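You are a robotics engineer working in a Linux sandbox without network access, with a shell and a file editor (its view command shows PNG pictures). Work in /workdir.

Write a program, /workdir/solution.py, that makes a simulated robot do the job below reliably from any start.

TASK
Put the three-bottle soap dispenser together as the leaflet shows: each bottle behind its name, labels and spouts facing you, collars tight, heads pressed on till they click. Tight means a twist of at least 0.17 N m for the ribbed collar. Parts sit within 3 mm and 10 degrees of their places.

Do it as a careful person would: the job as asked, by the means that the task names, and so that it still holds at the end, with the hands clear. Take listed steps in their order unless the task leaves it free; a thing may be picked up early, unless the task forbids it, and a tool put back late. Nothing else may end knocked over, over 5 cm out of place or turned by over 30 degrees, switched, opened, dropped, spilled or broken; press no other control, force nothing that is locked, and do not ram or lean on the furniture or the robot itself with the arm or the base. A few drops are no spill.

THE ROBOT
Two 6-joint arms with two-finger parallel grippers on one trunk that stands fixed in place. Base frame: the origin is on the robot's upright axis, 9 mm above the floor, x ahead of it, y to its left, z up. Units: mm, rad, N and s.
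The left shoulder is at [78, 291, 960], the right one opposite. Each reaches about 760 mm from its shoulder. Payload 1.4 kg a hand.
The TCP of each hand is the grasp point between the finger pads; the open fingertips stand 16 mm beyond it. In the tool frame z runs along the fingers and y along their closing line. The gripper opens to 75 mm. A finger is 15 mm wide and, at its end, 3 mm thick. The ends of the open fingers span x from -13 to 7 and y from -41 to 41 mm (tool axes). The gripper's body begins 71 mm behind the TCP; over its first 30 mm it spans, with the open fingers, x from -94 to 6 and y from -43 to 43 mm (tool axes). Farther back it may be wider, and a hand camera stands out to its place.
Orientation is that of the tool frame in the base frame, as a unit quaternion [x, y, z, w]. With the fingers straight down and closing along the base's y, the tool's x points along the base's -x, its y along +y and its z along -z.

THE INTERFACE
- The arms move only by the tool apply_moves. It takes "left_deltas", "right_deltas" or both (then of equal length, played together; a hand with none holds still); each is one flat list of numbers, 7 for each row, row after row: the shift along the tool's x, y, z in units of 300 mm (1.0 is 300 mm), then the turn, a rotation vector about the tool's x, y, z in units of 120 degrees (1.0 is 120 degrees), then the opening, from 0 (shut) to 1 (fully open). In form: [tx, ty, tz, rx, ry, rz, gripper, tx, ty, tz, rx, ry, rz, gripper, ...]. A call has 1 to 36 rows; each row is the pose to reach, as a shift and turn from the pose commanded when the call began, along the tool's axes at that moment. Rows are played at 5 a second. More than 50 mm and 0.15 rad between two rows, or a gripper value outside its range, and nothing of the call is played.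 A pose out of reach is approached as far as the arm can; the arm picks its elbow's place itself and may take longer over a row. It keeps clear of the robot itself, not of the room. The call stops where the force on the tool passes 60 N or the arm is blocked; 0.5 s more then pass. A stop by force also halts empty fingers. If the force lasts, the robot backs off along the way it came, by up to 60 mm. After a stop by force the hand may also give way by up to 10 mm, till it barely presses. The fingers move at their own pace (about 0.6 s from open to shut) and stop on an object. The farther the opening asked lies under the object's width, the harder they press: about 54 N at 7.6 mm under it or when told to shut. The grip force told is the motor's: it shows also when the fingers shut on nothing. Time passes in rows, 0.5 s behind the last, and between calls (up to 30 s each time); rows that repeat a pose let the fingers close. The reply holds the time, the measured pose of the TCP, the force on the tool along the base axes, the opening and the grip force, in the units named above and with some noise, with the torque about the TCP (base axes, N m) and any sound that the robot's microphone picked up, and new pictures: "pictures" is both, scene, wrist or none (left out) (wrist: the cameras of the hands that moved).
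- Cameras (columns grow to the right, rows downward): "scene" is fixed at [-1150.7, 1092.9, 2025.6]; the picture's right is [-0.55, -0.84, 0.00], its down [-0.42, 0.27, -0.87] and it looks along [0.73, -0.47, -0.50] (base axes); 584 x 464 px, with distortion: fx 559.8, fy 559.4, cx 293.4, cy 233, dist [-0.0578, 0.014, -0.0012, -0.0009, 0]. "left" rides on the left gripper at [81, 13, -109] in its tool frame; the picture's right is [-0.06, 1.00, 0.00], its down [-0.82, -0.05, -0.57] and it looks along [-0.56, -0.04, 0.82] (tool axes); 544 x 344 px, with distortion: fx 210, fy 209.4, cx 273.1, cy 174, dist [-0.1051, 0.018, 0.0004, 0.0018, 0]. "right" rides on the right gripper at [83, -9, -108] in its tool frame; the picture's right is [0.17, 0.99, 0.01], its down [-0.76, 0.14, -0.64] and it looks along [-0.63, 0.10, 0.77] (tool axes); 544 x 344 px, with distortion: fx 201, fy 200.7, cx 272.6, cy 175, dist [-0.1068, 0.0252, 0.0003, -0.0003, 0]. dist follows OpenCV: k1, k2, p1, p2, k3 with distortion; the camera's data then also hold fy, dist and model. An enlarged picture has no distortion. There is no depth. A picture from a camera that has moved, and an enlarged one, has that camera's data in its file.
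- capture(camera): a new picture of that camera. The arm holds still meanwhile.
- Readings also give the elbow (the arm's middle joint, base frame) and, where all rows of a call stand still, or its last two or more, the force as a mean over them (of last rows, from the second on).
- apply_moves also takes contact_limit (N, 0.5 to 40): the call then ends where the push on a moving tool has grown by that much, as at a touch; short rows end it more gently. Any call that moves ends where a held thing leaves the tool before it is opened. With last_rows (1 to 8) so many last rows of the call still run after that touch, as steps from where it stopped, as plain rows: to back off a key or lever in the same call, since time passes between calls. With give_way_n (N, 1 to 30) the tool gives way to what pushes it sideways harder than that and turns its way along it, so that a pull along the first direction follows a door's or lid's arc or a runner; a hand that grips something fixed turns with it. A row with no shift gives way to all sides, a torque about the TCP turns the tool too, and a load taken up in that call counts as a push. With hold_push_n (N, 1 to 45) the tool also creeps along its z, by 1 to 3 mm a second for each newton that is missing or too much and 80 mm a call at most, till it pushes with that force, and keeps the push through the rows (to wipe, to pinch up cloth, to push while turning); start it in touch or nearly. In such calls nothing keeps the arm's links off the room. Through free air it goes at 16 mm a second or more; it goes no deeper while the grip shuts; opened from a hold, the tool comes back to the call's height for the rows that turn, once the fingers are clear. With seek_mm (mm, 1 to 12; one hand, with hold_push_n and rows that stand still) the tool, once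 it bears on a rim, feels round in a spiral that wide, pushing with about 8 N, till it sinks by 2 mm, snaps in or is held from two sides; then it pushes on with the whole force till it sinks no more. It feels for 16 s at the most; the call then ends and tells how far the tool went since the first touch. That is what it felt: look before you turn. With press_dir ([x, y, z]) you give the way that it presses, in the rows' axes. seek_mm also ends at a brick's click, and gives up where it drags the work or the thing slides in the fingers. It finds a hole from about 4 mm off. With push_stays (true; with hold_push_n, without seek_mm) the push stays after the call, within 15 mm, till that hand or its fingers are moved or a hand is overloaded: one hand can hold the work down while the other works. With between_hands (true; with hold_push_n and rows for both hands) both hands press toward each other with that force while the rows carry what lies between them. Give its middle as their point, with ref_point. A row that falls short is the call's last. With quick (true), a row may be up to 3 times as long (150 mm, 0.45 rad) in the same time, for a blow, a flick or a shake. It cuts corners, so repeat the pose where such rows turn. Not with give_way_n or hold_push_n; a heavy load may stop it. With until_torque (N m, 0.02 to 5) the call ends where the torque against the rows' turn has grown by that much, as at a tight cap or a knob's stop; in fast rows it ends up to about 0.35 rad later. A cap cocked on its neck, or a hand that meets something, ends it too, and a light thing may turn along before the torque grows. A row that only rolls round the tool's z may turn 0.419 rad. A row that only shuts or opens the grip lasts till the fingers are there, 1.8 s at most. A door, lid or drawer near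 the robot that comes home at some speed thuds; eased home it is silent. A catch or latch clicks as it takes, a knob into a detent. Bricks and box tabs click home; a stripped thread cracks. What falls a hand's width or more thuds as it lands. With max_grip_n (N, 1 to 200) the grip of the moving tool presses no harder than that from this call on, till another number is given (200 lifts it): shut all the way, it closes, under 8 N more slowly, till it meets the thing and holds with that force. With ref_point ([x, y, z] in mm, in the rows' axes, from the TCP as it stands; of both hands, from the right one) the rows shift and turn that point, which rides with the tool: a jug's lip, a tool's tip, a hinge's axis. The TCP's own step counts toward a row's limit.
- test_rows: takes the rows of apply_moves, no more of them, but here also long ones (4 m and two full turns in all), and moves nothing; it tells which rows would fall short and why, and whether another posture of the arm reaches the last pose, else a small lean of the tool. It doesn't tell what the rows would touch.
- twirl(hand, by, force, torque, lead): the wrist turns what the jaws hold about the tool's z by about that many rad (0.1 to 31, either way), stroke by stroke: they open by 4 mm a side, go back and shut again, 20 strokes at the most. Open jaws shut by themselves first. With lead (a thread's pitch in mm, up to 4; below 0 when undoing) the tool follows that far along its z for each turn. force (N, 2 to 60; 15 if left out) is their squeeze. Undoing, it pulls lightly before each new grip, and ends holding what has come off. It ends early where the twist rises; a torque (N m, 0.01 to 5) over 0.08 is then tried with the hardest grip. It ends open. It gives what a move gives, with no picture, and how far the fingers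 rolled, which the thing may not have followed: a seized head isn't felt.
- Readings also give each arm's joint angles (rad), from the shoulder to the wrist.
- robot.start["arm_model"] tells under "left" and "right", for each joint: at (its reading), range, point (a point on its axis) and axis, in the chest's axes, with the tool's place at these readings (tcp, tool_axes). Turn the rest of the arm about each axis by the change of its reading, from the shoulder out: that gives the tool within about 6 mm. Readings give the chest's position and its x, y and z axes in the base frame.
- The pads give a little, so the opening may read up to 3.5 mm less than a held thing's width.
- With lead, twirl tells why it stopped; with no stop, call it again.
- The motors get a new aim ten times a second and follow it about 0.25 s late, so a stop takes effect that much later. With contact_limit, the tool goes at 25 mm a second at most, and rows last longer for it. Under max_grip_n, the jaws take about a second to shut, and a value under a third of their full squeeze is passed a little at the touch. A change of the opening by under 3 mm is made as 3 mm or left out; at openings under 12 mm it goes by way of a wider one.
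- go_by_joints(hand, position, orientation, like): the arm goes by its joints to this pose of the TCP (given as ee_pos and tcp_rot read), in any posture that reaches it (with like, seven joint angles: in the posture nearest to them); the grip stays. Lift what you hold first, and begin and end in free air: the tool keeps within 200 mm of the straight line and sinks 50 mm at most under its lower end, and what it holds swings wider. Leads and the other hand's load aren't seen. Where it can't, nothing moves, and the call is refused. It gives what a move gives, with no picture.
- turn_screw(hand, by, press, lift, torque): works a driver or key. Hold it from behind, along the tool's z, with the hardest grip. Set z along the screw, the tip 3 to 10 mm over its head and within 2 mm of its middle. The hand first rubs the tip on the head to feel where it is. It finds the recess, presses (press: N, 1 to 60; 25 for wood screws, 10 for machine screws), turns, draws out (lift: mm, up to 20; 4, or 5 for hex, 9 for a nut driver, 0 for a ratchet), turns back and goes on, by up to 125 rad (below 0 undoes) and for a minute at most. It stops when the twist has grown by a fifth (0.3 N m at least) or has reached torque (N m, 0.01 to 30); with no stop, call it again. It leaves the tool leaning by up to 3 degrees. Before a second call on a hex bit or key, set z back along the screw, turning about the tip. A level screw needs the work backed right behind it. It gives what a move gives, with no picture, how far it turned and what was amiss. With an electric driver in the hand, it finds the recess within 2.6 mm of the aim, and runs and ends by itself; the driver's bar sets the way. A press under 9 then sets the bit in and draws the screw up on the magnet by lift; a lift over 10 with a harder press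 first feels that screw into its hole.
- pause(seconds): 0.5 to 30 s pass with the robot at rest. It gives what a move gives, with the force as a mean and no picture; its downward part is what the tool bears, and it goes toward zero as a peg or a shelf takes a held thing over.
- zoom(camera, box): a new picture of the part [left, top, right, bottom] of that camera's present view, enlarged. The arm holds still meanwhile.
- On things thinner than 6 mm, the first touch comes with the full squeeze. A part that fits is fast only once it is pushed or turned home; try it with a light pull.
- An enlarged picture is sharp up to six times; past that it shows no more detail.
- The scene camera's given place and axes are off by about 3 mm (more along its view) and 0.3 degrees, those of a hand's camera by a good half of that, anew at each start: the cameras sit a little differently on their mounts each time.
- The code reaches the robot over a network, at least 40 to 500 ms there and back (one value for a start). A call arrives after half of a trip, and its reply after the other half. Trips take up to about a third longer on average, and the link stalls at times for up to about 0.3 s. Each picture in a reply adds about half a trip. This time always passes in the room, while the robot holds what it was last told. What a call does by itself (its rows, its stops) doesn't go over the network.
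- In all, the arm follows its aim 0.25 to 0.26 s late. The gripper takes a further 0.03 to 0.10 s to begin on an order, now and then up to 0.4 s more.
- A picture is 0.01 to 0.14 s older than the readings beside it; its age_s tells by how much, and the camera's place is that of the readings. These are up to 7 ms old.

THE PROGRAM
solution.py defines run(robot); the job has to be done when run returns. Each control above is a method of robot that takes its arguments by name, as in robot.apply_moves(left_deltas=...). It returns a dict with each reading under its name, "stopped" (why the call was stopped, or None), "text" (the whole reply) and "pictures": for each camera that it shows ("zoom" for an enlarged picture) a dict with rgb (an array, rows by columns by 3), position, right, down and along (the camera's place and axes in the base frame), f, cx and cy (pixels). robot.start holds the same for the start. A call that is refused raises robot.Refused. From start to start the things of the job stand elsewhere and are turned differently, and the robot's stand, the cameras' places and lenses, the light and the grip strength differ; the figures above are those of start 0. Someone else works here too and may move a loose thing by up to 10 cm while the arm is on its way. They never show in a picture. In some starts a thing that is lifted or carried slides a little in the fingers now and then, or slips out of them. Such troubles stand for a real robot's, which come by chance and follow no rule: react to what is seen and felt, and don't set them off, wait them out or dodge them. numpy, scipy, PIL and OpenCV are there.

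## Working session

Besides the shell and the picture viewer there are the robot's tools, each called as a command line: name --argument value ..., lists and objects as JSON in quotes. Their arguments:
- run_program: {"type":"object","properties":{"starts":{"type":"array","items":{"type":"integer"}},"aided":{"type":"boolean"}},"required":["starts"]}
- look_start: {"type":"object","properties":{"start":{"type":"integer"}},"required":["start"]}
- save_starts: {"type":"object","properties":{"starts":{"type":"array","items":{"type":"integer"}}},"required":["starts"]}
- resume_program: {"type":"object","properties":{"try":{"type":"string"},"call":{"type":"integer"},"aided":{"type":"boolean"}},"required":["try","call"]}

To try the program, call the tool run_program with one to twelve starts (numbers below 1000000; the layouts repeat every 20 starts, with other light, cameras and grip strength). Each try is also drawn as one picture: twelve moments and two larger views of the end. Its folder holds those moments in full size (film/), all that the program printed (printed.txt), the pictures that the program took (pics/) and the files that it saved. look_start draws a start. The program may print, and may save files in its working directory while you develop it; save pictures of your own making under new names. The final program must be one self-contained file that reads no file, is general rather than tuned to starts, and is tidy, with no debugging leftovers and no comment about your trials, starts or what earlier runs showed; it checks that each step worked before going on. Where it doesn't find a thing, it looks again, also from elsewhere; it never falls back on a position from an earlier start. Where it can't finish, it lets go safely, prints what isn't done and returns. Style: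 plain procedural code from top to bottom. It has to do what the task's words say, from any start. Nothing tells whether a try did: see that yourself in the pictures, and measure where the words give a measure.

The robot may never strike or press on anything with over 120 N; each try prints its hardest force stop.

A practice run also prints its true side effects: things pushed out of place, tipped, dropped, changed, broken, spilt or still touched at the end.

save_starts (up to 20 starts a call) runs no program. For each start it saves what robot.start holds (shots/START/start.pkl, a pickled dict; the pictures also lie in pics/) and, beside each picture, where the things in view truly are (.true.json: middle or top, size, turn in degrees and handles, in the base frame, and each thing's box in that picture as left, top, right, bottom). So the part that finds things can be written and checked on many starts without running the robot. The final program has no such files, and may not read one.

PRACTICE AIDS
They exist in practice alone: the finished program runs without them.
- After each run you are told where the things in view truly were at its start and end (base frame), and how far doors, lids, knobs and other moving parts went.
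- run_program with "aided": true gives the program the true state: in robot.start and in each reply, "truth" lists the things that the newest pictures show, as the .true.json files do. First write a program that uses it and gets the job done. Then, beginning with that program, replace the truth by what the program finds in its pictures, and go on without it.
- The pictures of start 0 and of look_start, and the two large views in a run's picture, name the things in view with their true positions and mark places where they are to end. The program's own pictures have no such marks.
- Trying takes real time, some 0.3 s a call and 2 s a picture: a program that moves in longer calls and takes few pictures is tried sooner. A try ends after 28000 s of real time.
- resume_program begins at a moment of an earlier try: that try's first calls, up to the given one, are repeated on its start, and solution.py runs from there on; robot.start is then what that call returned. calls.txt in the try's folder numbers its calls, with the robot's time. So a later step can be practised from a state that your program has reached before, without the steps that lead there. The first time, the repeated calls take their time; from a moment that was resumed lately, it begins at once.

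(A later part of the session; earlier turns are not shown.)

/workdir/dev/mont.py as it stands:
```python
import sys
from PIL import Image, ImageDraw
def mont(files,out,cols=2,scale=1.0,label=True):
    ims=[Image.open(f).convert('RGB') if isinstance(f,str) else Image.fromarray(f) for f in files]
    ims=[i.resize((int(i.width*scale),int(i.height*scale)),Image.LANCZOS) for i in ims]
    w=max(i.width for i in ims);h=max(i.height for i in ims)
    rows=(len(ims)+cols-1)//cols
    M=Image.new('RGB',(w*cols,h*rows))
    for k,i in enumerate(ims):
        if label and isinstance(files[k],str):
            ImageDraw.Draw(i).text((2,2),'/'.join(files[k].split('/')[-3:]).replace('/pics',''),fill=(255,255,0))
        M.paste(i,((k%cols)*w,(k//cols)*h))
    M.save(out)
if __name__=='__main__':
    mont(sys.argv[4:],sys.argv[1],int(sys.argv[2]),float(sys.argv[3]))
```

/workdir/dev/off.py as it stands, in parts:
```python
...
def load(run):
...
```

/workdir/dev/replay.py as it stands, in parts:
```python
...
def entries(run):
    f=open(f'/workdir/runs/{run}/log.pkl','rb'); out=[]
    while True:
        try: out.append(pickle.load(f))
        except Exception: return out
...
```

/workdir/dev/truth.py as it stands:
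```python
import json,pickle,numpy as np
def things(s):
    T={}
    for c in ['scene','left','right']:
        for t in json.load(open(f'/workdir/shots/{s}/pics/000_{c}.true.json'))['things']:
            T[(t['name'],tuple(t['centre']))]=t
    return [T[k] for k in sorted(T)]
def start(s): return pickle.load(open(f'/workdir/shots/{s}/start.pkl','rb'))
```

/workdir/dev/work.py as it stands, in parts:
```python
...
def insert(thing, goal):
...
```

```bash
cd /workdir && sed -n '/STEP right head/,$p' runs/014_start117/notes.txt | cut -c1-170 | grep -v -E "again|miss" | head -60; echo; sed -n '/STEP right head/,$p' runs/014_start109/notes.txt | cut -c1-170 | grep -v -E "again|miss"| head -70
```

```text
[503 1250s 93c 35.5m] CHECKPOINT STEP right head
[503 1250s 95c 35.5m] PLAN head left cost 1.86 lean 0.3 True [ 393.47 -116.74   -0.08    0.      0.   -179.15] [ 68.   0. 158.   0.   0.   0.]
[513 1285s 96c 35.9m]   closed 24.6 51.9 [ 2.72 -0.35  1.74  0.05  0.08 -0.1 ]
[520 1298s 98c 36.3m]   grip [ 0.67  0.31  1.34 -0.02 -0.07 -0.24] cam [ 0.14  0.23  0.49  0.24  0.   -0.16] [[30, 42], [104, 132], [5, 7], [53, 55]] 1 True
[520 1298s 98c 36.3m]       true pump head [ 69.68  -0.2  184.72  -2.  ] tilt 0 ERR [ 0.03  0.4  -0.01] 1.5
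[520 1298s 98c 36.3m]   stem [ 67.49   0.21 161.36] quality 0.70
[520 1298s 98c 36.3m]       true pump stem [67.29  0.66 31.39 67.  ] tilt 0 ERR [-0.53  0.35 -0.02] 
[521 1306s 98c 36.5m]   hover [ 0.44 -0.08 -0.34 -0.05 -0.09  0.24]
[522 1308s 98c 36.6m]   down 169.6 [-0.47  0.13 -4.02 -0.14  0.09 -0.15] [0.7 0.8 2.7]
[523 1311s 98c 36.8m]   press 6 [-1.06 -0.52  5.67 -0.49  0.2   0.18] 24.3
[524 1314s 99c 36.9m]   press 10 [-1.21  0.03  4.39 -0.31  0.24  0.08] 24.1
[525 1318s 99c 37.1m] TEXT apply_moves ['heard: snap']
[525 1318s 99c 37.1m]   press 15 [-1.31 -1.03  0.68 -0.51  0.19  0.19] 24.1
[532 1323s 101c 37.3m] CONFIRM head [-1.27 -0.72  0.02 -0.01  0.7  -1.2 ] quality 0.69
[532 1323s 101c 37.3m]       true pump head [ 66.65  -0.34 158.44  -1.  ] tilt 0 ERR [-0.34 -0.17 -0.41] -0.2
[532 1323s 101c 37.3m] CHECKPOINT STEP middle head
[532 1323s 101c 37.3m] PLAN head left cost 0.92 lean 0.1 True [ 299.13  -94.      0.03    0.     -0.   -132.24] [  0.   0. 158.   0.   0.   0.]
[541 1352s 102c 37.6m]   closed 24.6 51.5 [ 0.46 -0.65 -0.69  0.36  0.04  0.21]
[547 1362s 103c 38.0m]   grip [-0.64  0.68  0.53  0.05 -0.58 -0.05] cam [-0.38 -0.24  0.52  0.1   0.13  0.14] [[27, 38], [116, 143], [3, 3], [36, 42]] 1 True
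[547 1362s 103c 38.0m]       true pump head [  1.53  -1.61 184.75  -1.  ] tilt 1 ERR [ 0.75 -0.32  0.33] 0.8
[547 1362s 103c 38.0m]   stem [  0.25  -0.62 161.34] quality 0.73
[547 1362s 103c 38.0m]       true pump stem [ 0.    0.   31.41 15.  ] tilt 0 ERR [-0.08 -0.27 -0.07] 
[548 1369s 103c 38.1m]   hover [-0.89  0.18  0.44 -0.13 -0.08  0.16]
[549 1372s 103c 38.2m]   down 169.6 [-0.07  0.55 -3.54 -0.18  0.08  0.05] [-1.2  0.4  1.9]
[550 1375s 103c 38.4m]   press 6 [-0.46  1.25  5.83 -0.26  0.14  0.11] 24.3
[551 1378s 103c 38.5m]   press 10 [-0.48 -0.41  4.93 -0.22  0.23  0.18] 24.3
[552 1382s 103c 38.7m] TEXT apply_moves ['heard: snap']
[552 1382s 103c 38.7m]   press 15 [ 0.25  0.5   0.99 -0.43  0.25  0.02] 24.1
[559 1387s 105c 38.9m] CONFIRM head [-0.37  0.55  0.4  -0.04  0.09 -0.26] quality 0.78
[559 1387s 105c 38.9m]       true pump head [ -0.72   0.42 158.46  -1.  ] tilt 0 ERR [ 0.75 -0.48 -0.05] 0.7
[559 1387s 105c 38.9m] CHECKPOINT STEP left head
[559 1387s 105c 38.9m] PLAN head left cost 0.75 lean 0.1 True [254.93 -99.52   0.12   0.    -0.   -90.89] [-68.   0. 158.   0.   0.   0.]
[568 1413s 106c 39.2m]   closed 24.8 51.9 [ 1.2  -0.09  0.41 -0.05 -0.   -0.15]
[574 1422s 108c 39.6m]   grip [ 0.06  0.06  0.48 -0.03 -0.24 -0.09] cam [-0.33 -0.25  0.15 -0.07  0.12  0.15] [[28, 40], [116, 140], [2, 2], [36, 40]] 1 True
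[574 1422s 108c 39.6m]       true pump head [-66.68   1.26 184.79  -1.  ] tilt 1 ERR [ 1.26 -1.1   0.06] 1.0
[574 1422s 108c 39.6m]   stem [-67.97  -0.73 161.05] quality 0.65
[574 1422s 108c 39.6m]       true pump stem [-68.82   0.69  31.43 -85.  ] tilt 0 ERR [ 0.61 -0.29 -0.37] 
[575 1430s 108c 39.8m]   hover [ 0.33 -1.86 -0.58 -0.24  0.12  0.11]
[576 1433s 108c 40.0m]   hover [-0.45 -0.68  1.18  0.03 -0.01  0.06]
[577 1435s 108c 40.1m]   down 169.6 [-0.28 -0.6  -1.03 -0.14 -0.03  0.05] [-1.  -0.4  5.9]
[578 1440s 108c 40.3m]   felt 169.6 [-0.22 -1.25 -0.76 -0.35  0.12 -0.3 ] [-0.5 -1.3  2.8]
[579 1443s 108c 40.4m]   hover [ 0.64  0.86 14.99  0.2  -0.12 -0.07]
[580 1445s 108c 40.5m]   down 169.6 [-0.51  0.27 -3.85  0.06  0.08  0.04] [0.6 0.5 3.9]
[581 1448s 108c 40.6m]   press 6 [-0.34 -0.04  4.89 -0.08 -0.03  0.06] 24.3
[582 1452s 108c 40.8m] TEXT apply_moves ['heard: snap']
[582 1452s 108c 40.8m]   press 10 [-0.84  0.29  0.83 -0.46  0.07  0.13] 24.3
[589 1457s 111c 41.0m] CONFIRM head [-0.13  0.25  0.25 -0.13 -0.04 -0.74] quality 0.79
[589 1457s 111c 41.0m]       true pump head [-68.79   0.44 158.48  -1.  ] tilt 0 ERR [ 0.73 -0.89 -0.2 ] 0.3
[591 1472s 111c 41.2m] END []

[589 1298s 137c 34.7m] CHECKPOINT STEP right head
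[589 1298s 139c 34.7m] PLAN head left cost 2.04 lean -0.0 True [ 395.95 -131.84    0.04   -0.01    0.    149.42] [ 68.   0. 158.   0.   0.   0.]
[599 1330s 140c 35.1m]   closed 24.6 54.7 [-0.57 -1.44  0.3   0.28 -0.02 -0.01]
[606 1344s 142c 35.5m]   grip [-1.36  1.41  0.69  0.32 -0.31 -0.5 ] cam [ 0.15  0.22  0.65  0.3  -0.06 -0.12] [[29, 34], [104, 124], [5, 8], [57, 64]] 1 True
[606 1344s 142c 35.5m]       true pump head [ 70.57  -1.9  183.95   0.  ] tilt 0 ERR [ 0.63 -0.85 -0.54] -0.9
[606 1344s 142c 35.5m]   stem [ 67.2    1.03 160.75] quality 0.53
[606 1344s 142c 35.5m]       true pump stem [67.4   0.31 31.05 78.  ] tilt 0 ERR [-0.18  0.52 -0.3 ] 
[607 1349s 142c 35.6m]   hover [-0.37  0.86 -0.25 -0.05 -0.13  0.07]
[608 1351s 142c 35.7m]   down 169.6 [-0.34  0.78 -0.97  0.12  0.13  0.23] [1.1 0.  3. ]
[609 1356s 142c 35.9m]   felt 169.6 [-0.49  0.   -1.41 -0.2   0.04  0.21] [0.9 0.5 1.1]
[610 1358s 142c 36.0m]   hover [-0.16  1.56 15.45  0.21 -0.    0.07]
[611 1360s 142c 36.1m]   down 169.6 [-0.56  0.89 -1.36  0.12  0.02  0.09] [-4.8 -0.2  3.2]
[612 1365s 142c 36.4m]   felt 169.6 [-0.15 -0.46 -1.01 -0.31 -0.13 -0.18] [1.6 0.3 2.1]
[617 1368s 143c 36.6m]   grip [-0.01  0.05  0.01  0.07  0.01 -0.46] cam [-0.08  0.08  0.57  0.22  0.04 -0.04] [[29, 34], [127, 150], [3, 3], [43, 47]] 1 True
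[617 1368s 143c 36.6m]       true pump head [ 65.8    2.17 172.61   0.  ] tilt 0 ERR [-0.13 -1.3   0.33] -0.1
[618 1373s 143c 36.7m]   hover [-0.4   0.92 18.12  0.16 -0.1   0.14]
[619 1375s 143c 36.8m]   down 169.6 [-0.58  0.25 -0.94  0.19  0.07 -0.11] [-2.1  0.   4.9]
[620 1380s 143c 37.1m]   felt 169.6 [-2.76 -1.06 -0.75 -0.25  0.25 -0.02] [-0.2  0.1  3.5]
[621 1383s 143c 37.2m]   hover [-0.61 -0.54 14.68 -0.12  0.13  0.  ]
[622 1385s 143c 37.3m]   down 169.6 [-0.39  0.03 -0.94  0.04 -0.09  0.12] [ 4.2 -0.2  7.8]
[623 1390s 143c 37.5m]   felt 169.6 [-1.34 -0.53 -0.34 -0.22  0.21 -0.09] [ 1.9 -0.1  2.5]
[624 1392s 143c 37.6m]   hover [ 0.71  1.15 13.97 -0.09  0.09  0.01]
[625 1394s 143c 37.7m]   down 169.6 [ 0.06  0.16 -0.52  0.45 -0.05 -0.09] [2.8 1.1 2.8]
[626 1399s 143c 38.0m]   felt 169.6 [ 0.41 -0.44 -1.71 -0.53  0.18 -0.13] [5.  1.7 3.2]
[631 1402s 144c 38.2m]   grip [ 0.09 -0.04 -0.1  -0.15  0.   -0.68] cam [ 0.11  0.14  0.32  0.16 -0.05 -0.07] [[31, 35], [130, 153], [3, 3], [46, 48]] 1 True
[631 1402s 144c 38.2m]       true pump head [ 67.56   1.11 172.6    0.  ] tilt 1 ERR [-0.2  -0.64  0.01] -0.9
[632 1407s 144c 38.3m]   hover [ 0.47 -1.69 17.91 -0.19  0.03 -0.11]
[633 1409s 144c 38.4m]   down 169.6 [ 0.38  0.32 -2.44 -0.02  0.02  0.04] [0.7 0.1 4.1]
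[634 1414s 144c 38.7m]   felt 169.6 [ 0.63 -0.19 -2.36 -0.12 -0.21 -0.04] [1.  0.6 1.3]
[635 1417s 144c 38.8m]   hover [-0.86  0.1  14.87  0.01 -0.   -0.12]
[636 1419s 144c 38.9m]   down 169.6 [ 0.25  1.14 -1.06  0.08  0.04  0.32] [-3.   0.4  4.9]
[637 1423s 144c 39.2m]   felt 169.6 [-0.8  -0.37 -1.95 -0.38 -0.29  0.11] [-3.4 -1.2 -0.4]
[638 1426s 144c 39.4m]   hover [-0.71 -0.52 15.05  0.13 -0.06  0.43]
[639 1428s 144c 39.5m]   down 169.6 [ 0.16 -0.09 -2.74 -0.04  0.07 -0.2 ] [ 1.  -0.1  6. ]
[640 1431s 144c 39.7m]   press 6 [ 0.43  0.25  9.64 -0.06 -0.    0.12] 23.7
[642 1435s 144c 39.8m]   hover [ 0.18  0.29  0.11  0.15  0.02 -0.19]
[643 1437s 144c 39.9m]   down 169.6 [-0.31  2.52 -0.98  0.31 -0.11  0.2 ] [1.5 0.5 4.9]
[644 1444s 144c 40.3m]   felt 169.6 [-0.53  1.92 -0.43  0.37  0.02  0.23] [-2.2 -0.6  1.5]
[645 1447s 144c 40.4m]   hover [ 0.13  1.29 14.44  0.12 -0.05  0.11]
[646 1449s 144c 40.5m]   down 169.6 [ 0.09  1.36 -0.73  0.28 -0.   -0.15] [2.1 0.  4.2]
[647 1454s 144c 40.8m]   felt 169.6 [-0.19 -0.08 -1.49 -0.11  0.12 -0.28] [ 2.7 -0.3  1.8]
[652 1456s 145c 41.0m]   grip [ 0.06  0.02 -0.06 -0.05  0.07 -0.75] cam [ 0.    0.09  0.34  0.14 -0.01 -0.04] [[31, 35], [124, 146], [2, 2], [44, 47]] 1 True
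[652 1456s 145c 41.0m]       true pump head [ 65.79   2.17 172.59   0.  ] tilt 0 ERR [ 0.42 -0.91  0.29] -0.8
[653 1461s 145c 41.2m]   hover [-0.06  0.41 17.83  0.17 -0.07  0.02]
[654 1464s 145c 41.3m]   down 169.6 [-0.58  1.02 -1.35  0.19 -0.05  0.09] [-1.7 -1.8  4.6]
[655 1468s 145c 41.6m]   felt 169.6 [ 0.08 -0.11 -2.39 -0.34 -0.16  0.09] [-1.9 -0.1  0.1]
[656 1471s 145c 41.8m]   hover [-0.53  0.07 14.77  0.01  0.1   0.1 ]
[657 1473s 145c 41.9m]   down 169.6 [-0.54  0.26 -2.43  0.11 -0.06 -0.13] [0.7 0.  2.9]
[658 1478s 145c 42.2m]   felt 169.6 [-0.58 -0.98 -2.29 -0.09 -0.03 -0.08] [-2.6 -0.7  0.5]
[659 1481s 145c 42.3m]   hover [-0.22  0.82 14.93  0.13 -0.13  0.01]
[660 1483s 145c 42.4m]   down 169.6 [-1.2   0.9  -1.38  0.15 -0.04 -0.13] [0.4 0.6 4.9]
[661 1487s 145c 42.7m]   felt 169.6 [-0.81 -1.18 -2.52 -0.48 -0.25 -0.21] [-5.   0.9 -0.5]
[662 1490s 145c 42.9m]   press 10 [-0.31 -0.46  9.24 -0.45 -0.02 -0.13] 23.7
[664 1494s 145c 43.1m]   hover [-0.53 -0.18 -0.33 -0.15  0.03  0.06]
[665 1496s 145c 43.2m]   down 169.6 [-0.51  0.73 -1.16  0.17  0.12  0.01] [1.6 1.8 4.5]
[666 1501s 145c 43.4m]   felt 169.6 [ 0.37 -0.3  -1.16 -0.21  0.15 -0.24] [-2.9 -0.4  1. ]
[667 1504s 145c 43.6m]   hover [ 0.77 -0.08 14.24  0.05 -0.09 -0.02]
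[668 1506s 145c 43.6m]   down 169.6 [ 0.27  0.31 -1.32 -0.1   0.15 -0.22] [-1.4  0.5  5.4]
[669 1510s 145c 43.9m]   felt 169.6 [-0.5   0.13 -1.93 -0.3   0.23 -0.03] [-0.5  0.9  2.2]
[674 1513s 146c 44.1m]   grip [ 0.03 -0.03 -0.04  0.   -0.04 -0.72] cam [ 0.19  0.16  0.23  0.14 -0.08 -0.09] [[31, 35], [130, 153], [2, 2], [45, 47]] 1 True
[674 1513s 146c 44.1m]       true pump head [ 68.08   1.99 172.58   0.  ] tilt 0 ERR [-0.64 -1.06 -0.73] -0.8
[675 1518s 146c 44.2m]   hover [-0.17 -0.38 16.45 -0.24  0.06  0.02]
[676 1520s 146c 44.3m]   down 169.6 [-0.66  0.14 -2.44  0.08  0.1  -0.04] [4.  1.  4.5]
[677 1525s 146c 44.6m]   felt 169.6 [-1.24 -0.44 -2.3  -0.07 -0.17  0.04] [-5.5 -0.6 -0.8]
[678 1528s 146c 44.7m]   hover [-0.73  1.22 14.93 -0.05 -0.02  0.13]
[679 1530s 146c 44.8m]   down 169.6 [-0.32  1.09 -1.    0.1   0.16 -0.02] [4.6 1.8 7. ]
[680 1534s 146c 45.0m]   felt 169.6 [-0.28 -1.05 -1.9  -0.23  0.17 -0.12] [ 2.5 -0.1  2.4]
[681 1537s 146c 45.1m]   hover [-0.67  0.18 14.78  0.16 -0.   -0.29]
[682 1539s 146c 45.3m]   down 169.6 [-0.77 -0.24 -2.97 -0.24  0.07  0.21] [-5.1 -0.7  1.5]
[683 1542s 146c 45.4m]   press 15 [-0.83 -0.09  6.23 -0.47  0.05  0.19] 23.7
```

```bash
cd /workdir && grep -E "TROUBLE|LOST|STEP|TWIST" runs/014_start106/notes.txt | cut -c1-150 | tail -32; grep -E "wrench|stroke|TWIST" runs/014_start106/notes.txt | head -40 | cut -c1-170
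```

```text
[4 0s 2c 0.1m] CHECKPOINT STEP right bottle
[72 119s 29c 3.4m] CHECKPOINT STEP middle bottle
[101 167s 33c 4.7m] CHECKPOINT STEP left bottle
[127 210s 37c 6.1m] CHECKPOINT STEP middle plate
[156 263s 40c 7.4m] CHECKPOINT STEP right stem
[183 311s 44c 8.9m] CHECKPOINT STEP middle stem
[210 358s 47c 10.4m] CHECKPOINT STEP left stem
[270 462s 54c 16.1m] CHECKPOINT STEP right collar
[275 475s 58c 16.4m] LOST collar [318.28  -6.47]
[275 475s 58c 16.4m] TROUBLE a collar has been moved
[275 475s 58c 16.4m] CHECKPOINT STEP right collar
[283 493s 63c 16.8m] LOST head [222.11 -87.52]
[283 493s 63c 16.8m] TROUBLE a head has been moved
[283 493s 63c 16.8m] CHECKPOINT STEP right collar
[328 596s 81c 20.8m] TWIST PLAN 7.431402675810092 right lean 1.0999999999999996 109.99999999999999
[644 1091s 112c 39.8m] TROUBLE the collar doesn't get tight
[647 1095s 112c 39.9m] CHECKPOINT STEP right collar
[647 1095s 112c 39.9m] TWIST PLAN 7.440752506964355 right lean 1.0999999999999996 109.99999999999999
[1105 1701s 149c 72.7m] TROUBLE the collar doesn't get tight
[1108 1705s 149c 72.8m] CHECKPOINT STEP right collar
[1108 1705s 149c 72.8m] TWIST PLAN 7.440885177789221 right lean 1.0999999999999996 109.99999999999999
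[1570 2324s 186c 105.1m] TROUBLE the collar doesn't get tight
[1573 2328s 186c 105.3m] CHECKPOINT STEP right collar
[1573 2328s 186c 105.3m] TWIST PLAN 7.441123127535473 right lean 1.0999999999999996 109.99999999999999
[2035 2943s 218c 130.4m] TROUBLE the collar doesn't get tight
[328 596s 81c 20.8m] TWIST PLAN 7.431402675810092 right lean 1.0999999999999996 109.99999999999999
[335 618s 83c 21.6m]   stroke 0.31 [-1.01 -6.21  1.16] 32.4 15.3 [0.24, -0.03, 0.12] [-18.18   3.03]
[341 634s 83c 22.4m]   stroke 0.61 [ 1.1  -3.    1.53] 33.1 13.4 [0.16, -0.11, 0.08] [-21.71   9.01]
[349 652s 85c 23.1m]   stroke 0.92 [ 0.93 -3.96  0.61] 33.4 13.8 [0.16, -0.19, 0.1] [-21.57   1.28]
[354 667s 85c 23.8m]   stroke 1.22 [ 0.79 -3.74 -0.86] 32.6 9.8 [0.12, -0.06, 0.05] [-18.44   2.9 ]
[361 682s 87c 24.5m]   stroke 1.53 [ 0.34 -4.82  1.22] 33.4 14.2 [0.12, -0.04, 0.11] [-25.87   6.93]
[366 696s 87c 25.1m]   stroke 1.83 [ 1.16 -3.21 -1.45] 33.4 12.1 [0.1, -0.14, 0.13] [-14.32   8.3 ]
[373 712s 89c 25.7m]   stroke 2.14 [ 1.11 -3.67  1.77] 32.6 9.3 [0.1, 0.02, 0.13] [-20.05  16.49]
[378 726s 89c 26.2m]   stroke 2.44 [ 0.13 -4.18 -2.49] 33.4 14.2 [0.1, -0.04, 0.12] [-14.56   9.48]
[385 739s 91c 26.6m]   stroke 2.55 [-1.4  -4.31 -1.34] 33.1 13.7 [-0.03, 0.03, 0.13] [30.23  6.56]
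[386 741s 91c 26.7m]   stroke 2.65 [ 0.17 -3.44 -1.54] 33.4 13.5 [0.13, -0.01, 0.13] [8.06 5.62]
[387 743s 91c 26.7m]   stroke 2.75 [ 0.4  -3.76 -0.51] 33.4 13.6 [0.15, 0.03, 0.08] [-18.99  11.7 ]
[393 757s 91c 27.2m]   stroke 2.85 [-0.65 -4.28 -0.14] 32.6 10.4 [-0.04, 0.06, 0.07] [34.57  8.71]
[401 770s 92c 27.6m]   wrench [ 1.53  0.38 -1.41 -3.21 -3.83 -7.32] twist -0.14 32.4 [-3.51 22.55  7.44 32.03 49.61 14.5 ]
[402 771s 92c 27.7m]   wrench [ 0.19  0.2  -0.06 -0.51 -0.93 -1.6 ] twist -0.09 32.4 [-5.14 21.68 12.82 27.44 54.12 18.35]
[403 772s 92c 27.7m]   wrench [0.01 0.07 0.05 0.44 0.09 0.05] twist -0.10 32.4 [-5.2  21.72 12.61 27.36 55.72 19.91]
[404 773s 92c 27.8m]   wrench [ 0.09  0.01 -0.15 -0.46 -0.74 -0.6 ] twist -0.10 32.4 [-5.27 21.61 12.62 26.79 54.78 19.45]
[405 774s 92c 27.8m]   wrench [0. 0. 0. 0. 0. 0.] twist -0.11 32.4 [-5.25 21.7  12.59 27.06 55.66 19.77]
[406 776s 92c 27.8m]   wrench [0. 0. 0. 0. 0. 0.] twist -0.10 32.4 [-5.25 21.7  12.59 27.06 55.66 19.77]
[407 777s 92c 27.9m]   wrench [0. 0. 0. 0. 0. 0.] twist -0.06 32.4 [-5.25 21.7  12.59 27.06 55.66 19.77]
[408 778s 92c 27.9m]   wrench [-0.02 -0.05 -0.   -0.33  0.42  0.14] twist -0.11 32.4 [-5.18 21.59 12.6  27.02 56.17 19.62]
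[409 779s 92c 28.0m]   wrench [ 0.07  0.   -0.01 -0.06 -0.01 -0.1 ] twist -0.06 32.4 [-5.12 21.73 12.52 27.   55.69 19.8 ]
[410 780s 92c 28.0m]   wrench [0. 0. 0. 0. 0. 0.] twist -0.07 32.4 [-5.25 21.7  12.59 27.05 55.69 19.76]
[411 781s 92c 28.0m]   wrench [0. 0. 0. 0. 0. 0.] twist -0.08 32.4 [-5.25 21.7  12.59 27.05 55.69 19.76]
[412 782s 92c 28.1m]   wrench [0. 0. 0. 0. 0. 0.] twist -0.08 32.4 [-5.25 21.7  12.59 27.05 55.69 19.76]
[416 788s 93c 28.3m]   stroke 2.95 [-1.07 -6.35 -3.59] 32.9 12.8 [-0.06, 0.05, 0.16] [40.18  3.18]
[424 801s 94c 28.8m]   wrench [ 1.16  0.12 -1.09 -4.97 -3.01 -5.45] twist -0.07 32.6 [-3.9  21.19 11.4  26.73 51.13 15.69]
[425 802s 94c 28.8m]   wrench [ 0.14  0.16 -0.18 -0.05 -1.22 -0.89] twist -0.05 32.6 [-5.26 21.38 13.12 26.57 53.8  19.69]
[426 803s 94c 28.8m]   wrench [0. 0. 0. 0. 0. 0.] twist -0.06 32.6 [-5.25 21.71 12.59 26.85 55.29 19.88]
[427 804s 94c 28.9m]   wrench [0. 0. 0. 0. 0. 0.] twist -0.09 32.6 [-5.25 21.71 12.59 26.85 55.29 19.88]
[428 806s 94c 28.9m]   wrench [0. 0. 0. 0. 0. 0.] twist -0.09 32.6 [-5.25 21.71 12.59 26.85 55.29 19.88]
[429 807s 94c 29.0m]   wrench [0. 0. 0. 0. 0. 0.] twist -0.10 32.6 [-5.25 21.71 12.59 26.85 55.29 19.88]
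[430 808s 94c 29.0m]   wrench [0. 0. 0. 0. 0. 0.] twist -0.03 32.6 [-5.25 21.71 12.59 26.85 55.29 19.88]
[431 809s 94c 29.0m]   wrench [0. 0. 0. 0. 0. 0.] twist -0.07 32.6 [-5.25 21.71 12.59 26.85 55.29 19.88]
[432 810s 94c 29.1m]   wrench [0. 0. 0. 0. 0. 0.] twist -0.09 32.6 [-5.25 21.71 12.59 26.85 55.29 19.88]
[433 811s 94c 29.1m]   wrench [0. 0. 0. 0. 0. 0.] twist -0.10 32.6 [-5.25 21.71 12.59 26.85 55.29 19.88]
[434 812s 94c 29.1m]   wrench [0. 0. 0. 0. 0. 0.] twist -0.06 32.6 [-5.25 21.71 12.59 26.85 55.29 19.88]
[435 814s 94c 29.2m]   wrench [0. 0. 0. 0. 0. 0.] twist -0.04 32.6 [-5.25 21.71 12.59 26.85 55.29 19.88]
[439 820s 95c 29.4m]   stroke 3.06 [-0.77 -4.37 -0.19] 33.1 15.7 [-0.12, 0.08, 0.17] [37.48 10.25]
[447 832s 96c 29.9m]   wrench [ 0.65 -0.18 -1.08 -8.91 -4.97 -8.8 ] twist -0.03 33.1 [-5.51 22.51 10.08 27.41 47.21  9.15]
```

```bash
cd /workdir && cat dev/replay.py dev/all.py dev/build.py; sed -n '/STEP left stem/,/TWIST PLAN/p' runs/014_start106/notes.txt | cut -c1-175 | head -90
```

```text
import pickle,sys,cv2,numpy as np
sys.path.insert(0,'/workdir/dev')
from mont import mont
class Stop(BaseException): pass
def entries(run):
    f=open(f'/workdir/runs/{run}/log.pkl','rb'); out=[]
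    while True:
        try: out.append(pickle.load(f))
        except Exception: return out
def dec(r): return dict(r,pictures={c:dict(p,rgb=cv2.imdecode(np.frombuffer(p['rgb'],np.uint8),1)) for c,p in r['pictures'].items()})
class Fake:
    offline=True
    class Refused(Exception): pass
    def __init__(s,run,until=10**9): s.L=entries(run); s.n=0; s.t=0; s.start=dec(s.L[0][2]); s.until=until; s.truth=s.start.get('truth')
    def __getattr__(s,name):
        def f(**kw):
            if s.n>=min(s.until,len(s.L)-1): raise Stop()
            s.n+=1; nm,k,r=s.L[s.n]
            if nm!=name: print('DIVERGED at',s.n,nm,name); raise Stop()
            s.t=r.get('time_s',s.t); s.truth=r.get('truth') or s.truth; s.last=dec(r); return s.last
        return f
def replay(run,until=10**9,src=None,quiet=True,patch=None):
    g={}; fn=src or f'/workdir/runs/{run}/solution.py'; exec(compile(open(fn).read(),fn,'exec'),g); g['Logged']=lambda r:r
    if quiet: g['note']=lambda *a:None
    if patch: patch(g)
    try: g['run'](Fake(run,until))
    except Stop as e:
        tb=e.__traceback__; g['frames']={}
        while tb: g['frames'][tb.tb_frame.f_code.co_name]=tb.tb_frame.f_locals; tb=tb.tb_next
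    return g
def draw(g,v,things=None,k=1,col=(255,0,255),im=None):
    things=g['standing']()+g['in_hands']() if things is None else things
    im=cv2.resize(v['rgb'],None,fx=k,fy=k,interpolation=cv2.INTER_CUBIC) if im is None else im
    for i,(sh,T) in enumerate(things):
        e=g['model_edges'](v,sh,T,things[:i]+things[i+1:],5*np.linalg.norm(v['T'][:3,3]-T[:3,3])/v['f'])
        for u in (g['project'](v,g['apply'](T,e[0]))+.5)*k: im[int(u[1]),int(u[0])]=col
    return im
if __name__=='__main__':
    L=entries(sys.argv[1]); ims=[]
    for a in sys.argv[2:]:
        lo,hi=(a.split('-')*2)[:2]
        for i in range(int(lo),min(int(hi)+1,len(L))):
            for c,p in dec(L[i][2])['pictures'].items():
                im=p['rgb'].copy(); cv2.putText(im,f"{i} {L[i][1].get('camera',c)}",(3,14),0,.5,(255,255,0),1); ims.append(im)
    mont(ims,'/workdir/tmp/a.png',3 if len(ims)>4 else 2,1.0 if len(ims)<=9 else .7)
import sys,pickle,time,glob; sys.path.insert(0,'/workdir/dev')
from mont import mont
import truth as TR
for _m in ['kin','cam','edges','kit','track','plan','move','see','stock','work']: exec(compile(open(f'/workdir/dev/{_m}.py').read(),f'/workdir/dev/{_m}.py','exec'))
np.set_printoptions(precision=2,suppress=True,linewidth=200)
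import replay as RP
def note(*a): print(*a)
def tell(*a): pass
def draw(v,things=None,**k): return RP.draw(globals(),v,things,**k)
def true_things(tr,K,s):
    out=[]
    for t in tr:
        for n,c in (('bottle',(0,0,61)),('plate',(0,0,3)),('collar',(0,0,8)),('head',(0,-10.5,10.5)),('stem',(0,0,68.75))):
            if t['name'].endswith(n) and t['name'].split()[0] in('square','neck','ribbed','pump'):
                T=pose(K[:3,:3].T@rot(2,np.radians(t['yaw'])),apply(inv(K),t['centre'])/s)@pose(p=-np.array(c))
                z={'plate':12,'stem':5}.get(n,0)
                if abs(T[2,3]-z)<3: T[2,3]=z
                out.append(dict(kind=n,T=T,name=t['name']))
    return out
def toned(v): return dict(v,tone=cv2.GaussianBlur(16*np.sqrt(v['rgb'].astype(np.float32)+10),(0,0),.6))
import sys,base64,zlib,re
final=sys.argv[1]=='final'
mods=['kin','cam','edges','kit','track','plan','move','see','stock','work']+(['fasten','main'] if final else sys.argv[1].split(','))
src=''.join(open(f'/workdir/dev/{m}.py').read() for m in mods)
if final: src=''.join(l for l in src.splitlines(True) if not l.rstrip().endswith('#dev'))
if len(sys.argv)>2: src+='\nCHECKPOINT=%r\n'%base64.b64encode(zlib.compress(open(sys.argv[2],'rb').read()))
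open('/workdir/solution.py','w').write(src); compile(src,'s','exec')
[210 358s 47c 10.4m] CHECKPOINT STEP left stem
[210 358s 47c 10.4m] PLAN stem right cost 2.15 lean 1.2 True [251.42 111.73   5.26   0.04   0.02   0.  ] [-68.    0.   31.2   0.    0.   20. ]
[214 367s 47c 10.5m]   again stem [ 0.3  -1.48 -0.28  0.08  0.05 -0.  ] quality 0.88
[214 367s 47c 10.5m]   miss [  2.88  -1.22 -50.23  -0.61  -0.28  -0.29] True
[217 371s 48c 10.6m]   again stem [ 0.27 -1.36  0.03 -1.16 -0.07  0.  ] quality 0.70
[217 371s 48c 10.6m]   miss [-1.14  1.3   1.42 -0.84 -0.16  0.34] True
[219 376s 48c 10.8m]   closed 12.6 52.6 [ 1.48 -0.98 -2.44  0.09  0.54 -0.1 ]
[225 384s 49c 11.3m]   grip [-0.    0.8   1.2   0.31 -2.33 -0.28] cam [-0.4   0.46  0.04  0.06 -0.06  0.14] [[59, 108], [107, 161], [28, 64], [49, 107]] 5 False
[225 384s 49c 11.3m]       true pump stem [-69.15  -0.52 149.1   70.  ] tilt 1 ERR [-2.24  3.    2.93] 
[226 388s 49c 11.4m]   hover [ 0.53 -0.68 -3.23 -0.25 -0.19  0.08]
[227 391s 49c 11.4m]   hover [ 0.26 -0.45 -0.22  0.02 -0.06  0.04]
[228 395s 49c 11.6m]   down 62.0 [  4.19  -7.35 -15.68  -1.46  -0.85   0.2 ] [3.8 4.9 1.7]
[229 398s 49c 11.8m]   hover [ 0.76 -1.26 33.18 -0.48 -0.06  0.24]
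[230 399s 49c 12.0m]   down 62.0 [  4.15  -7.52 -12.7   -1.49  -0.91   0.46] [2.  3.3 1.9]
[235 402s 50c 12.3m]   grip [ 0.15  0.08  1.65 -0.12  2.23 -0.01] cam [-0.04  0.1  -0.03 -0.01 -0.01  0.03] [[46, 57], [74, 95], [5, 14], [16, 47]] 1 True
[235 402s 50c 12.3m]       true pump stem [-65.89  -4.36  60.71  71.  ] tilt 3 ERR [1.48 0.94 2.1 ] 
[236 406s 50c 12.5m]   hover [ 2.11 -1.89 33.46 -0.45 -0.42 -0.18]
[237 408s 50c 12.7m]   down 62.0 [  6.28  -9.14 -17.62  -1.94  -1.36   0.32] [-3.6 -5.6  0.1]
[238 411s 51c 12.9m]   hover [ 2.61 -1.72 32.25 -0.6  -0.5   0.07]
[239 413s 51c 13.1m]   down 62.0 [  3.8   -9.19 -21.12  -1.99  -1.45  -0.02] [1.6 2.  3.1]
[240 416s 51c 13.3m]   hover [ 1.59 -1.33 30.22 -0.37 -0.48 -0.01]
[241 417s 51c 13.4m]   down 62.0 [  5.93  -8.87 -17.83  -1.96  -1.21   0.08] [0.9 1.9 2. ]
[246 420s 52c 13.7m]   grip [ 0.96  0.08  0.22 -0.14  0.08 -0.02] cam [-0.04  0.21  0.04  0.03  0.01  0.02] [[36, 49], [62, 79], [3, 6], [14, 35]] 1 True
[246 420s 52c 13.7m]       true pump stem [-67.39  -1.95  60.7   70.  ] tilt 1 ERR [0.49 1.93 1.28] 
[247 424s 52c 13.8m]   hover [ 1.57 -0.2  33.06 -0.22 -0.34 -0.03]
[248 426s 52c 14.0m]   down 62.0 [  3.93  -8.2  -18.83  -1.98  -1.34   0.16] [-1.  -0.5  1.2]
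[249 429s 52c 14.2m]   hover [ 1.88 -0.41 31.03 -0.51 -0.36  0.17]
[250 431s 52c 14.3m]   down 62.0 [  4.23  -8.2  -17.45  -1.97  -1.22   0.05] [-1.6 -2.9  0.9]
[251 434s 52c 14.5m]   hover [ 0.61 -0.45 33.22  0.01 -0.19 -0.28]
[252 436s 52c 14.6m]   down 62.0 [  2.92  -6.3  -12.85  -1.78  -1.34   0.24] [-3.6 -3.2  2.5]
[257 438s 53c 14.8m]   grip [-0.93 -0.03 -0.24 -0.07  0.38  0.01] cam [-0.06  0.08 -0.08 -0.02 -0.02  0.05] [[40, 58], [70, 94], [4, 14], [20, 47]] 1 True
[257 438s 53c 14.8m]       true pump stem [-68.36  -1.72  64.7   70.  ] tilt 0 ERR [1.22 1.04 1.3 ] 
[258 442s 53c 15.0m]   hover [-0.52  2.52 41.44  0.49  0.29 -0.04]
[259 445s 53c 15.1m]   down 62.0 [ 1.18 -0.41  3.45 -0.16 -0.16  0.08] [-4.  -4.4  5.5]
[260 450s 53c 15.4m]   felt 62.0 [  4.97  -7.08 -13.99  -1.87  -1.29   0.13] [1.9 1.6 0.6]
[261 452s 53c 15.6m]   hover [ 2.84 -0.68 30.06 -0.28 -0.22  0.09]
[262 454s 53c 15.7m]   down 62.0 [  3.5   -4.65 -12.48  -1.43  -0.86   0.09] [-0.8 -0.7  0. ]
[263 458s 53c 16.0m]   down 31.2 [ 1.67 -2.44 -0.02 -0.61 -0.28 -0.22] [-4.1 -3.3  6.1]
[270 462s 54c 16.1m] CONFIRM stem [-0.37 -0.28  0.1  -0.23  0.33 -0.  ] quality 0.68
[270 462s 54c 16.1m]       true pump stem [-66.1   -5.33  30.57  69.  ] tilt 0 ERR [-1.88  5.33  0.72] 
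[270 462s 54c 16.1m] CHECKPOINT STEP right collar
[270 462s 56c 16.2m] PLAN collar right cost 1.92 lean 0.8 True [375.42 -33.3   -0.01  -0.01  -0.    -0.  ] [ 68.    0.  136.3   0.    0.   30. ]
[274 475s 58c 16.4m]   again collar [ 1.17 -8.29  0.36  0.   -0.02 -0.  ] quality 0.71
[275 475s 58c 16.4m] LOST collar [318.28  -6.47]
[275 475s 58c 16.4m] TROUBLE a collar has been moved
[275 475s 58c 16.4m] CHECKPOINT STEP right collar
[277 482s 58c 16.5m] inspect right [318.28  -6.47  40.  ] [ 319.14 -200.53  270.04] True
[278 482s 59c 16.5m]   candidate collar [317.83 -11.15   0.12  -0.    -0.     0.  ] quality 0.81 0.77 [0.33 0.1  0.04]
[278 482s 59c 16.5m]       true ribbed collar [319.64 -20.26   0.03 -14.  ] tilt 0 ERR [-1.81  9.1   0.1 ] 
[278 482s 61c 16.6m] PLAN collar right cost 1.82 lean 0.8 True [317.83 -11.15   0.12  -0.    -0.     0.  ] [ 68.    0.  136.3   0.    0.   20. ]
[282 493s 63c 16.8m]   again collar [ 1.75 -3.11  0.43  0.01  0.01  0.  ] quality 0.89
[283 493s 63c 16.8m] LOST head [222.11 -87.52]
[283 493s 63c 16.8m] TROUBLE a head has been moved
[283 493s 63c 16.8m] CHECKPOINT STEP right collar
[286 505s 64c 17.0m] inspect right [222.11 -87.52  40.  ] [ 267.26 -248.93  286.28] True
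[287 505s 67c 17.1m]   candidate head [221.94 -90.63  -0.03   0.01   0.   -47.04] quality 0.65 0.69 [-0.39  0.12 -0.  ]
[287 505s 67c 17.1m]       true pump head [222.08 -99.49  -0.47 -42.  ] tilt 0 ERR [-0.8   9.5   0.44] -5.0
[287 505s 70c 17.1m] PLAN collar right cost 1.77 lean 0.8 True [204.66  10.12   0.06  -0.01   0.     0.  ] [ 68.    0.  136.3   0.    0.   10. ]
[291 521s 73c 17.3m]   again collar [ 3.2  -4.87  0.2   0.02 -0.   -0.  ] quality 0.85
[291 521s 73c 17.3m]   miss [ -0.64  -5.96 -45.01   0.23   0.31   0.72] True
[294 528s 73c 17.5m]   again collar [-1.79 -0.78  0.27  0.03  0.01 -0.  ] quality 0.87
[294 528s 73c 17.5m]   miss [-1.05 -1.72 -0.84 -0.2   0.2  -0.11] True
[296 532s 73c 17.6m]   closed 32.5 52.9 [0.58 0.55 0.47 0.2  0.1  0.03]
[302 539s 76c 17.9m]   grip [-2.75 -0.47  0.04 -0.06 -3.67  0.04] cam [ 0.02  0.    0.06  0.03  0.01 -0.01] [[45, 52], [116, 123], [2, 9], [5, 49]] 1 True
[302 539s 76c 17.9m]       true ribbed collar [ 69.85  -4.81 181.38  95.  ] tilt 3 ERR [1.1  2.54 2.43] 
[302 539s 76c 17.9m]   stem [ 68.91   0.86 160.46] quality 0.66
[302 539s 76c 17.9m]       true pump stem [ 69.4   -6.77  30.45 -99.  ] tilt 0 ERR [-0.56  7.88  0.01] 
[303 545s 76c 18.0m]   hover [-2.64  1.85 -0.06  0.28  0.25  0.26]
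[304 547s 76c 18.1m]   hover [-1.79 -1.64  2.45 -0.03  0.13 -0.06]
[305 550s 76c 18.1m]   hover [-0.06 -1.96 -1.86 -0.08 -0.2   0.05]
[306 554s 76c 18.3m]   down 144.5 [-2.21  5.1  14.05  1.7   0.69 -0.01] [-3.2 -1.2  8.4]
[307 558s 76c 18.7m]   felt 144.5 [ 0.64  0.54 13.73 -0.33 -0.07 -0.07] [-4.9 -2.9  2.1]
[308 560s 76c 18.8m]   hover [ 0.42 -0.35 23.13 -0.11 -0.14 -0.06]
[309 564s 76c 19.0m]   down 144.5 [-1.26  2.66 11.73  1.2   0.49  0.01] [ 2.4  2.  10.7]
[310 568s 76c 19.3m]   felt 144.5 [ 0.64  0.42 12.06 -0.21 -0.3  -0.2 ] [1.5 1.5 3.1]
[315 571s 79c 19.6m]   grip [-1.3  -0.07  0.27 -0.18  0.37  0.01] cam [ 0.06 -0.22 -0.04 -0.05 -0.03 -0.02] [[51, 52], [136, 142], [5, 8], [19, 48]] 1 True
[315 571s 79c 19.6m]       true ribbed collar [ 67.28   1.95 158.3   95.  ] tilt 0 ERR [1.81 1.66 3.2 ] 
[316 577s 79c 19.7m]   hover [ 1.03 -1.35 29.64  0.02  0.16  0.05]
[317 580s 79c 19.9m]   down 144.5 [-0.75  4.78 14.39  1.78  0.66 -0.18] [-6.8 -4.4  6.8]
[318 585s 79c 20.2m]   felt 144.5 [ 2.98 -8.26 -1.93 -2.89 -1.06 -0.01] [4.8 3.7 0.9]
[319 588s 79c 20.4m]   hover [-0.43 -3.25 10.29 -0.8  -0.38  0.13]
[320 590s 79c 20.5m]   down 144.5 [ 2.35 -5.42 -7.04 -1.45 -0.51  0.06] [-4.5 -2.3  3.4]
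[321 592s 79c 20.7m]   down 136.3 [ 1.81 -5.22  0.41 -1.19 -0.42 -0.07] [-2.9 -1.5  8. ]
[328 596s 81c 20.8m] CONFIRM collar [-0.31 -0.1  -0.99 -0.23 -0.27 -0.  ] quality 0.64
[328 596s 81c 20.8m]       true ribbed collar [ 69.14  -7.74 135.23  95.  ] tilt 0 ERR [-0.58  8.53  0.08] 
[328 596s 81c 20.8m] TWIST PLAN 7.431402675810092 right lean 1.0999999999999996 109.99999999999999
```

```bash
cd /workdir && cat > tmp/k.py <<'E'
import pickle,glob,numpy as np
np.set_printoptions(precision=1,suppress=True,linewidth=200)
import json
for s in range(20):
    try:
        f=glob.glob(f'/workdir/shots/{s}/pics/*scene*.true.json')[0]
    except: print(s,'none'); continue
    tr=json.load(open(f)); tr=tr if isinstance(tr,list) else tr.get('things',tr)
    B=[t for t in tr if t['name']=='dispenser holder']
    print(s,[(b['centre'],b['yaw']) for b in B])
E
python3 tmp/k.py; tail -30 runs/014_start106/printed.txt | cut -c1-300
```

```text
0 [([479.0, 121.0, 799.0], -93.0)]
1 []
2 [([525.0, 66.0, 804.0], -85.0)]
3 []
4 [([469.0, 80.0, 808.0], -87.0)]
5 [([458.0, 296.0, 808.0], -79.0)]
6 [([509.0, 103.0, 816.0], -77.0)]
7 [([471.0, 165.0, 809.0], -80.0)]
8 [([532.0, 78.0, 806.0], -96.0)]
9 [([345.0, 379.0, 817.0], -59.0)]
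10 [([505.0, 88.0, 808.0], -96.0)]
11 [([491.0, 53.0, 805.0], -100.0)]
12 [([474.0, 63.0, 802.0], -91.0)]
13 [([485.0, 227.0, 807.0], -81.0)]
14 [([518.0, 29.0, 809.0], -87.0)]
15 [([514.0, 73.0, 804.0], -104.0)]
16 [([508.0, 4.0, 800.0], -91.0)]
17 [([311.0, 425.0, 804.0], -48.0)]
18 [([483.0, 8.0, 809.0], -97.0)]
19 [([481.0, 39.0, 821.0], -91.0)]
Trouble with the right collar: a collar has been moved
Trouble with the right collar: a head has been moved
Trouble with the right collar: the collar doesn't get tight
Trouble with the right collar: the collar doesn't get tight
Trouble with the right collar: the collar doesn't get tight
Trouble with the right collar: the collar doesn't get tight
Not done: right collar, middle collar, left collar, right head, middle head, left head
```

View /workdir/runs/014_start106/film.png

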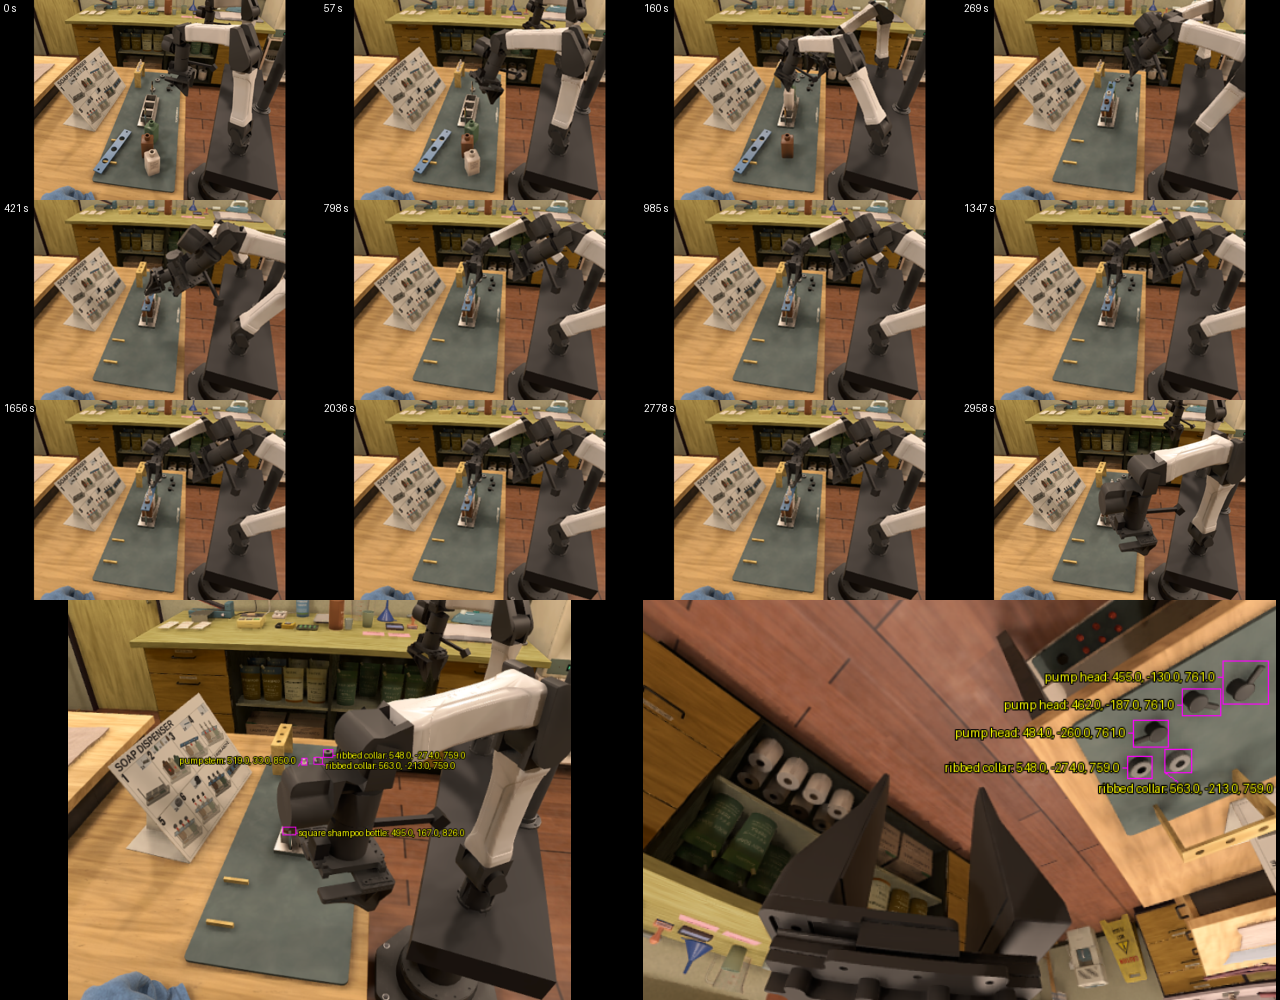

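```bash
cd /workdir && cat > tmp/k.py <<'E'
import sys; sys.path.insert(0,'dev')
from replay import *
L=entries(sys.argv[1])
last={}
for i,(n,k,r) in enumerate(L):
    for t in r.get('truth') or []:
        nm=t['name']
        if nm in ('ribbed collar','pump head','pump stem'):
            key=(nm,round(t['centre'][0]/60),round(t['centre'][1]/60))
            if nm=='pump stem' or t['centre'][2]>790: continue
        else: key=nm
        if 'bottle' in nm or 'plate' in nm: continue
        v=(t.get('centre') or t.get('top'),t.get('yaw'))
        if key not in last or np.abs(np.array(v[0])-last[key][0]).max()>1.5 or abs((v[1] or 0)-(last[key][1] or 0))>0.5 and 'holder' in nm:
            print(i,r.get('time_s'),nm,v); last[key]=v
    if i%200==0 and 'chest position' in r: print(i,r['chest position'])
E
python3 tmp/k.py 014_start106 | head -70
```

```text
0 0.0 ribbed collar ([563.0, -95.0, 759.0], 3.0)
0 0.0 pump head ([462.0, -128.0, 761.0], -118.0)
0 0.0 ribbed collar ([572.0, -209.0, 759.0], -90.0)
0 0.0 pump head ([471.0, -185.0, 761.0], 148.0)
0 0.0 ribbed collar ([558.0, -270.0, 759.0], 80.0)
0 0.0 pump head ([494.0, -258.0, 761.0], 2.0)
0 0.0 dispenser holder ([509.0, 102.0, 816.0], -77.0)
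0 0.0 dispenser kit board ([509.0, 102.0, 802.0], -77.0)
0 [0.0, 0.1, 959.8]
5 6.3 blue pyjama top ([589.0, 708.0, 777.0], None)
28 None dispenser leaflet ([826.0, 130.0, 876.0], -85.0)
200 [0.0, 0.1, 959.8]
220 378.9 ribbed collar ([554.0, -99.0, 759.0], 3.0)
220 378.9 pump head ([453.0, -131.0, 761.0], -119.0)
220 378.9 ribbed collar ([561.0, -213.0, 759.0], -91.0)
220 378.9 pump head ([460.0, -188.0, 761.0], 147.0)
220 378.9 ribbed collar ([546.0, -274.0, 759.0], 79.0)
220 378.9 pump head ([483.0, -261.0, 761.0], 1.0)
220 378.9 dispenser holder ([503.0, 99.0, 816.0], -78.0)
220 378.9 dispenser kit board ([503.0, 99.0, 802.0], -78.0)
400 [0.0, 0.1, 959.8]
552 967.9 dispenser holder ([505.0, 100.0, 816.0], -78.0)
641 1085.4 dispenser holder ([503.0, 99.0, 816.0], -79.0)
800 [-0.1, 0.1, 959.8]
1000 [-0.1, 0.1, 959.8]
1173 1799.8 dispenser holder ([505.0, 99.0, 816.0], -79.0)
1196 1830.9 pump head ([462.0, -187.0, 761.0], 147.0)
1200 [-0.1, 0.1, 959.8]
1364 2050.3 dispenser holder ([505.0, 100.0, 816.0], -80.0)
1377 2069.0 dispenser holder ([505.0, 100.0, 816.0], -79.0)
1386 2080.4 dispenser holder ([505.0, 100.0, 816.0], -80.0)
1400 [-0.1, 0.1, 959.8]
1513 2248.4 ribbed collar ([548.0, -274.0, 759.0], 79.0)
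1587 2354.7 pump head ([455.0, -131.0, 761.0], -119.0)
1600 [0.0, 0.1, 959.8]
1658 2448.6 dispenser kit board ([505.0, 100.0, 802.0], -78.0)
1800 [-0.1, 0.1, 959.8]
1890 2752.8 ribbed collar ([563.0, -213.0, 759.0], -91.0)
1957 2838.0 dispenser holder ([507.0, 100.0, 816.0], -80.0)
2000 [-0.1, 0.1, 959.8]
```

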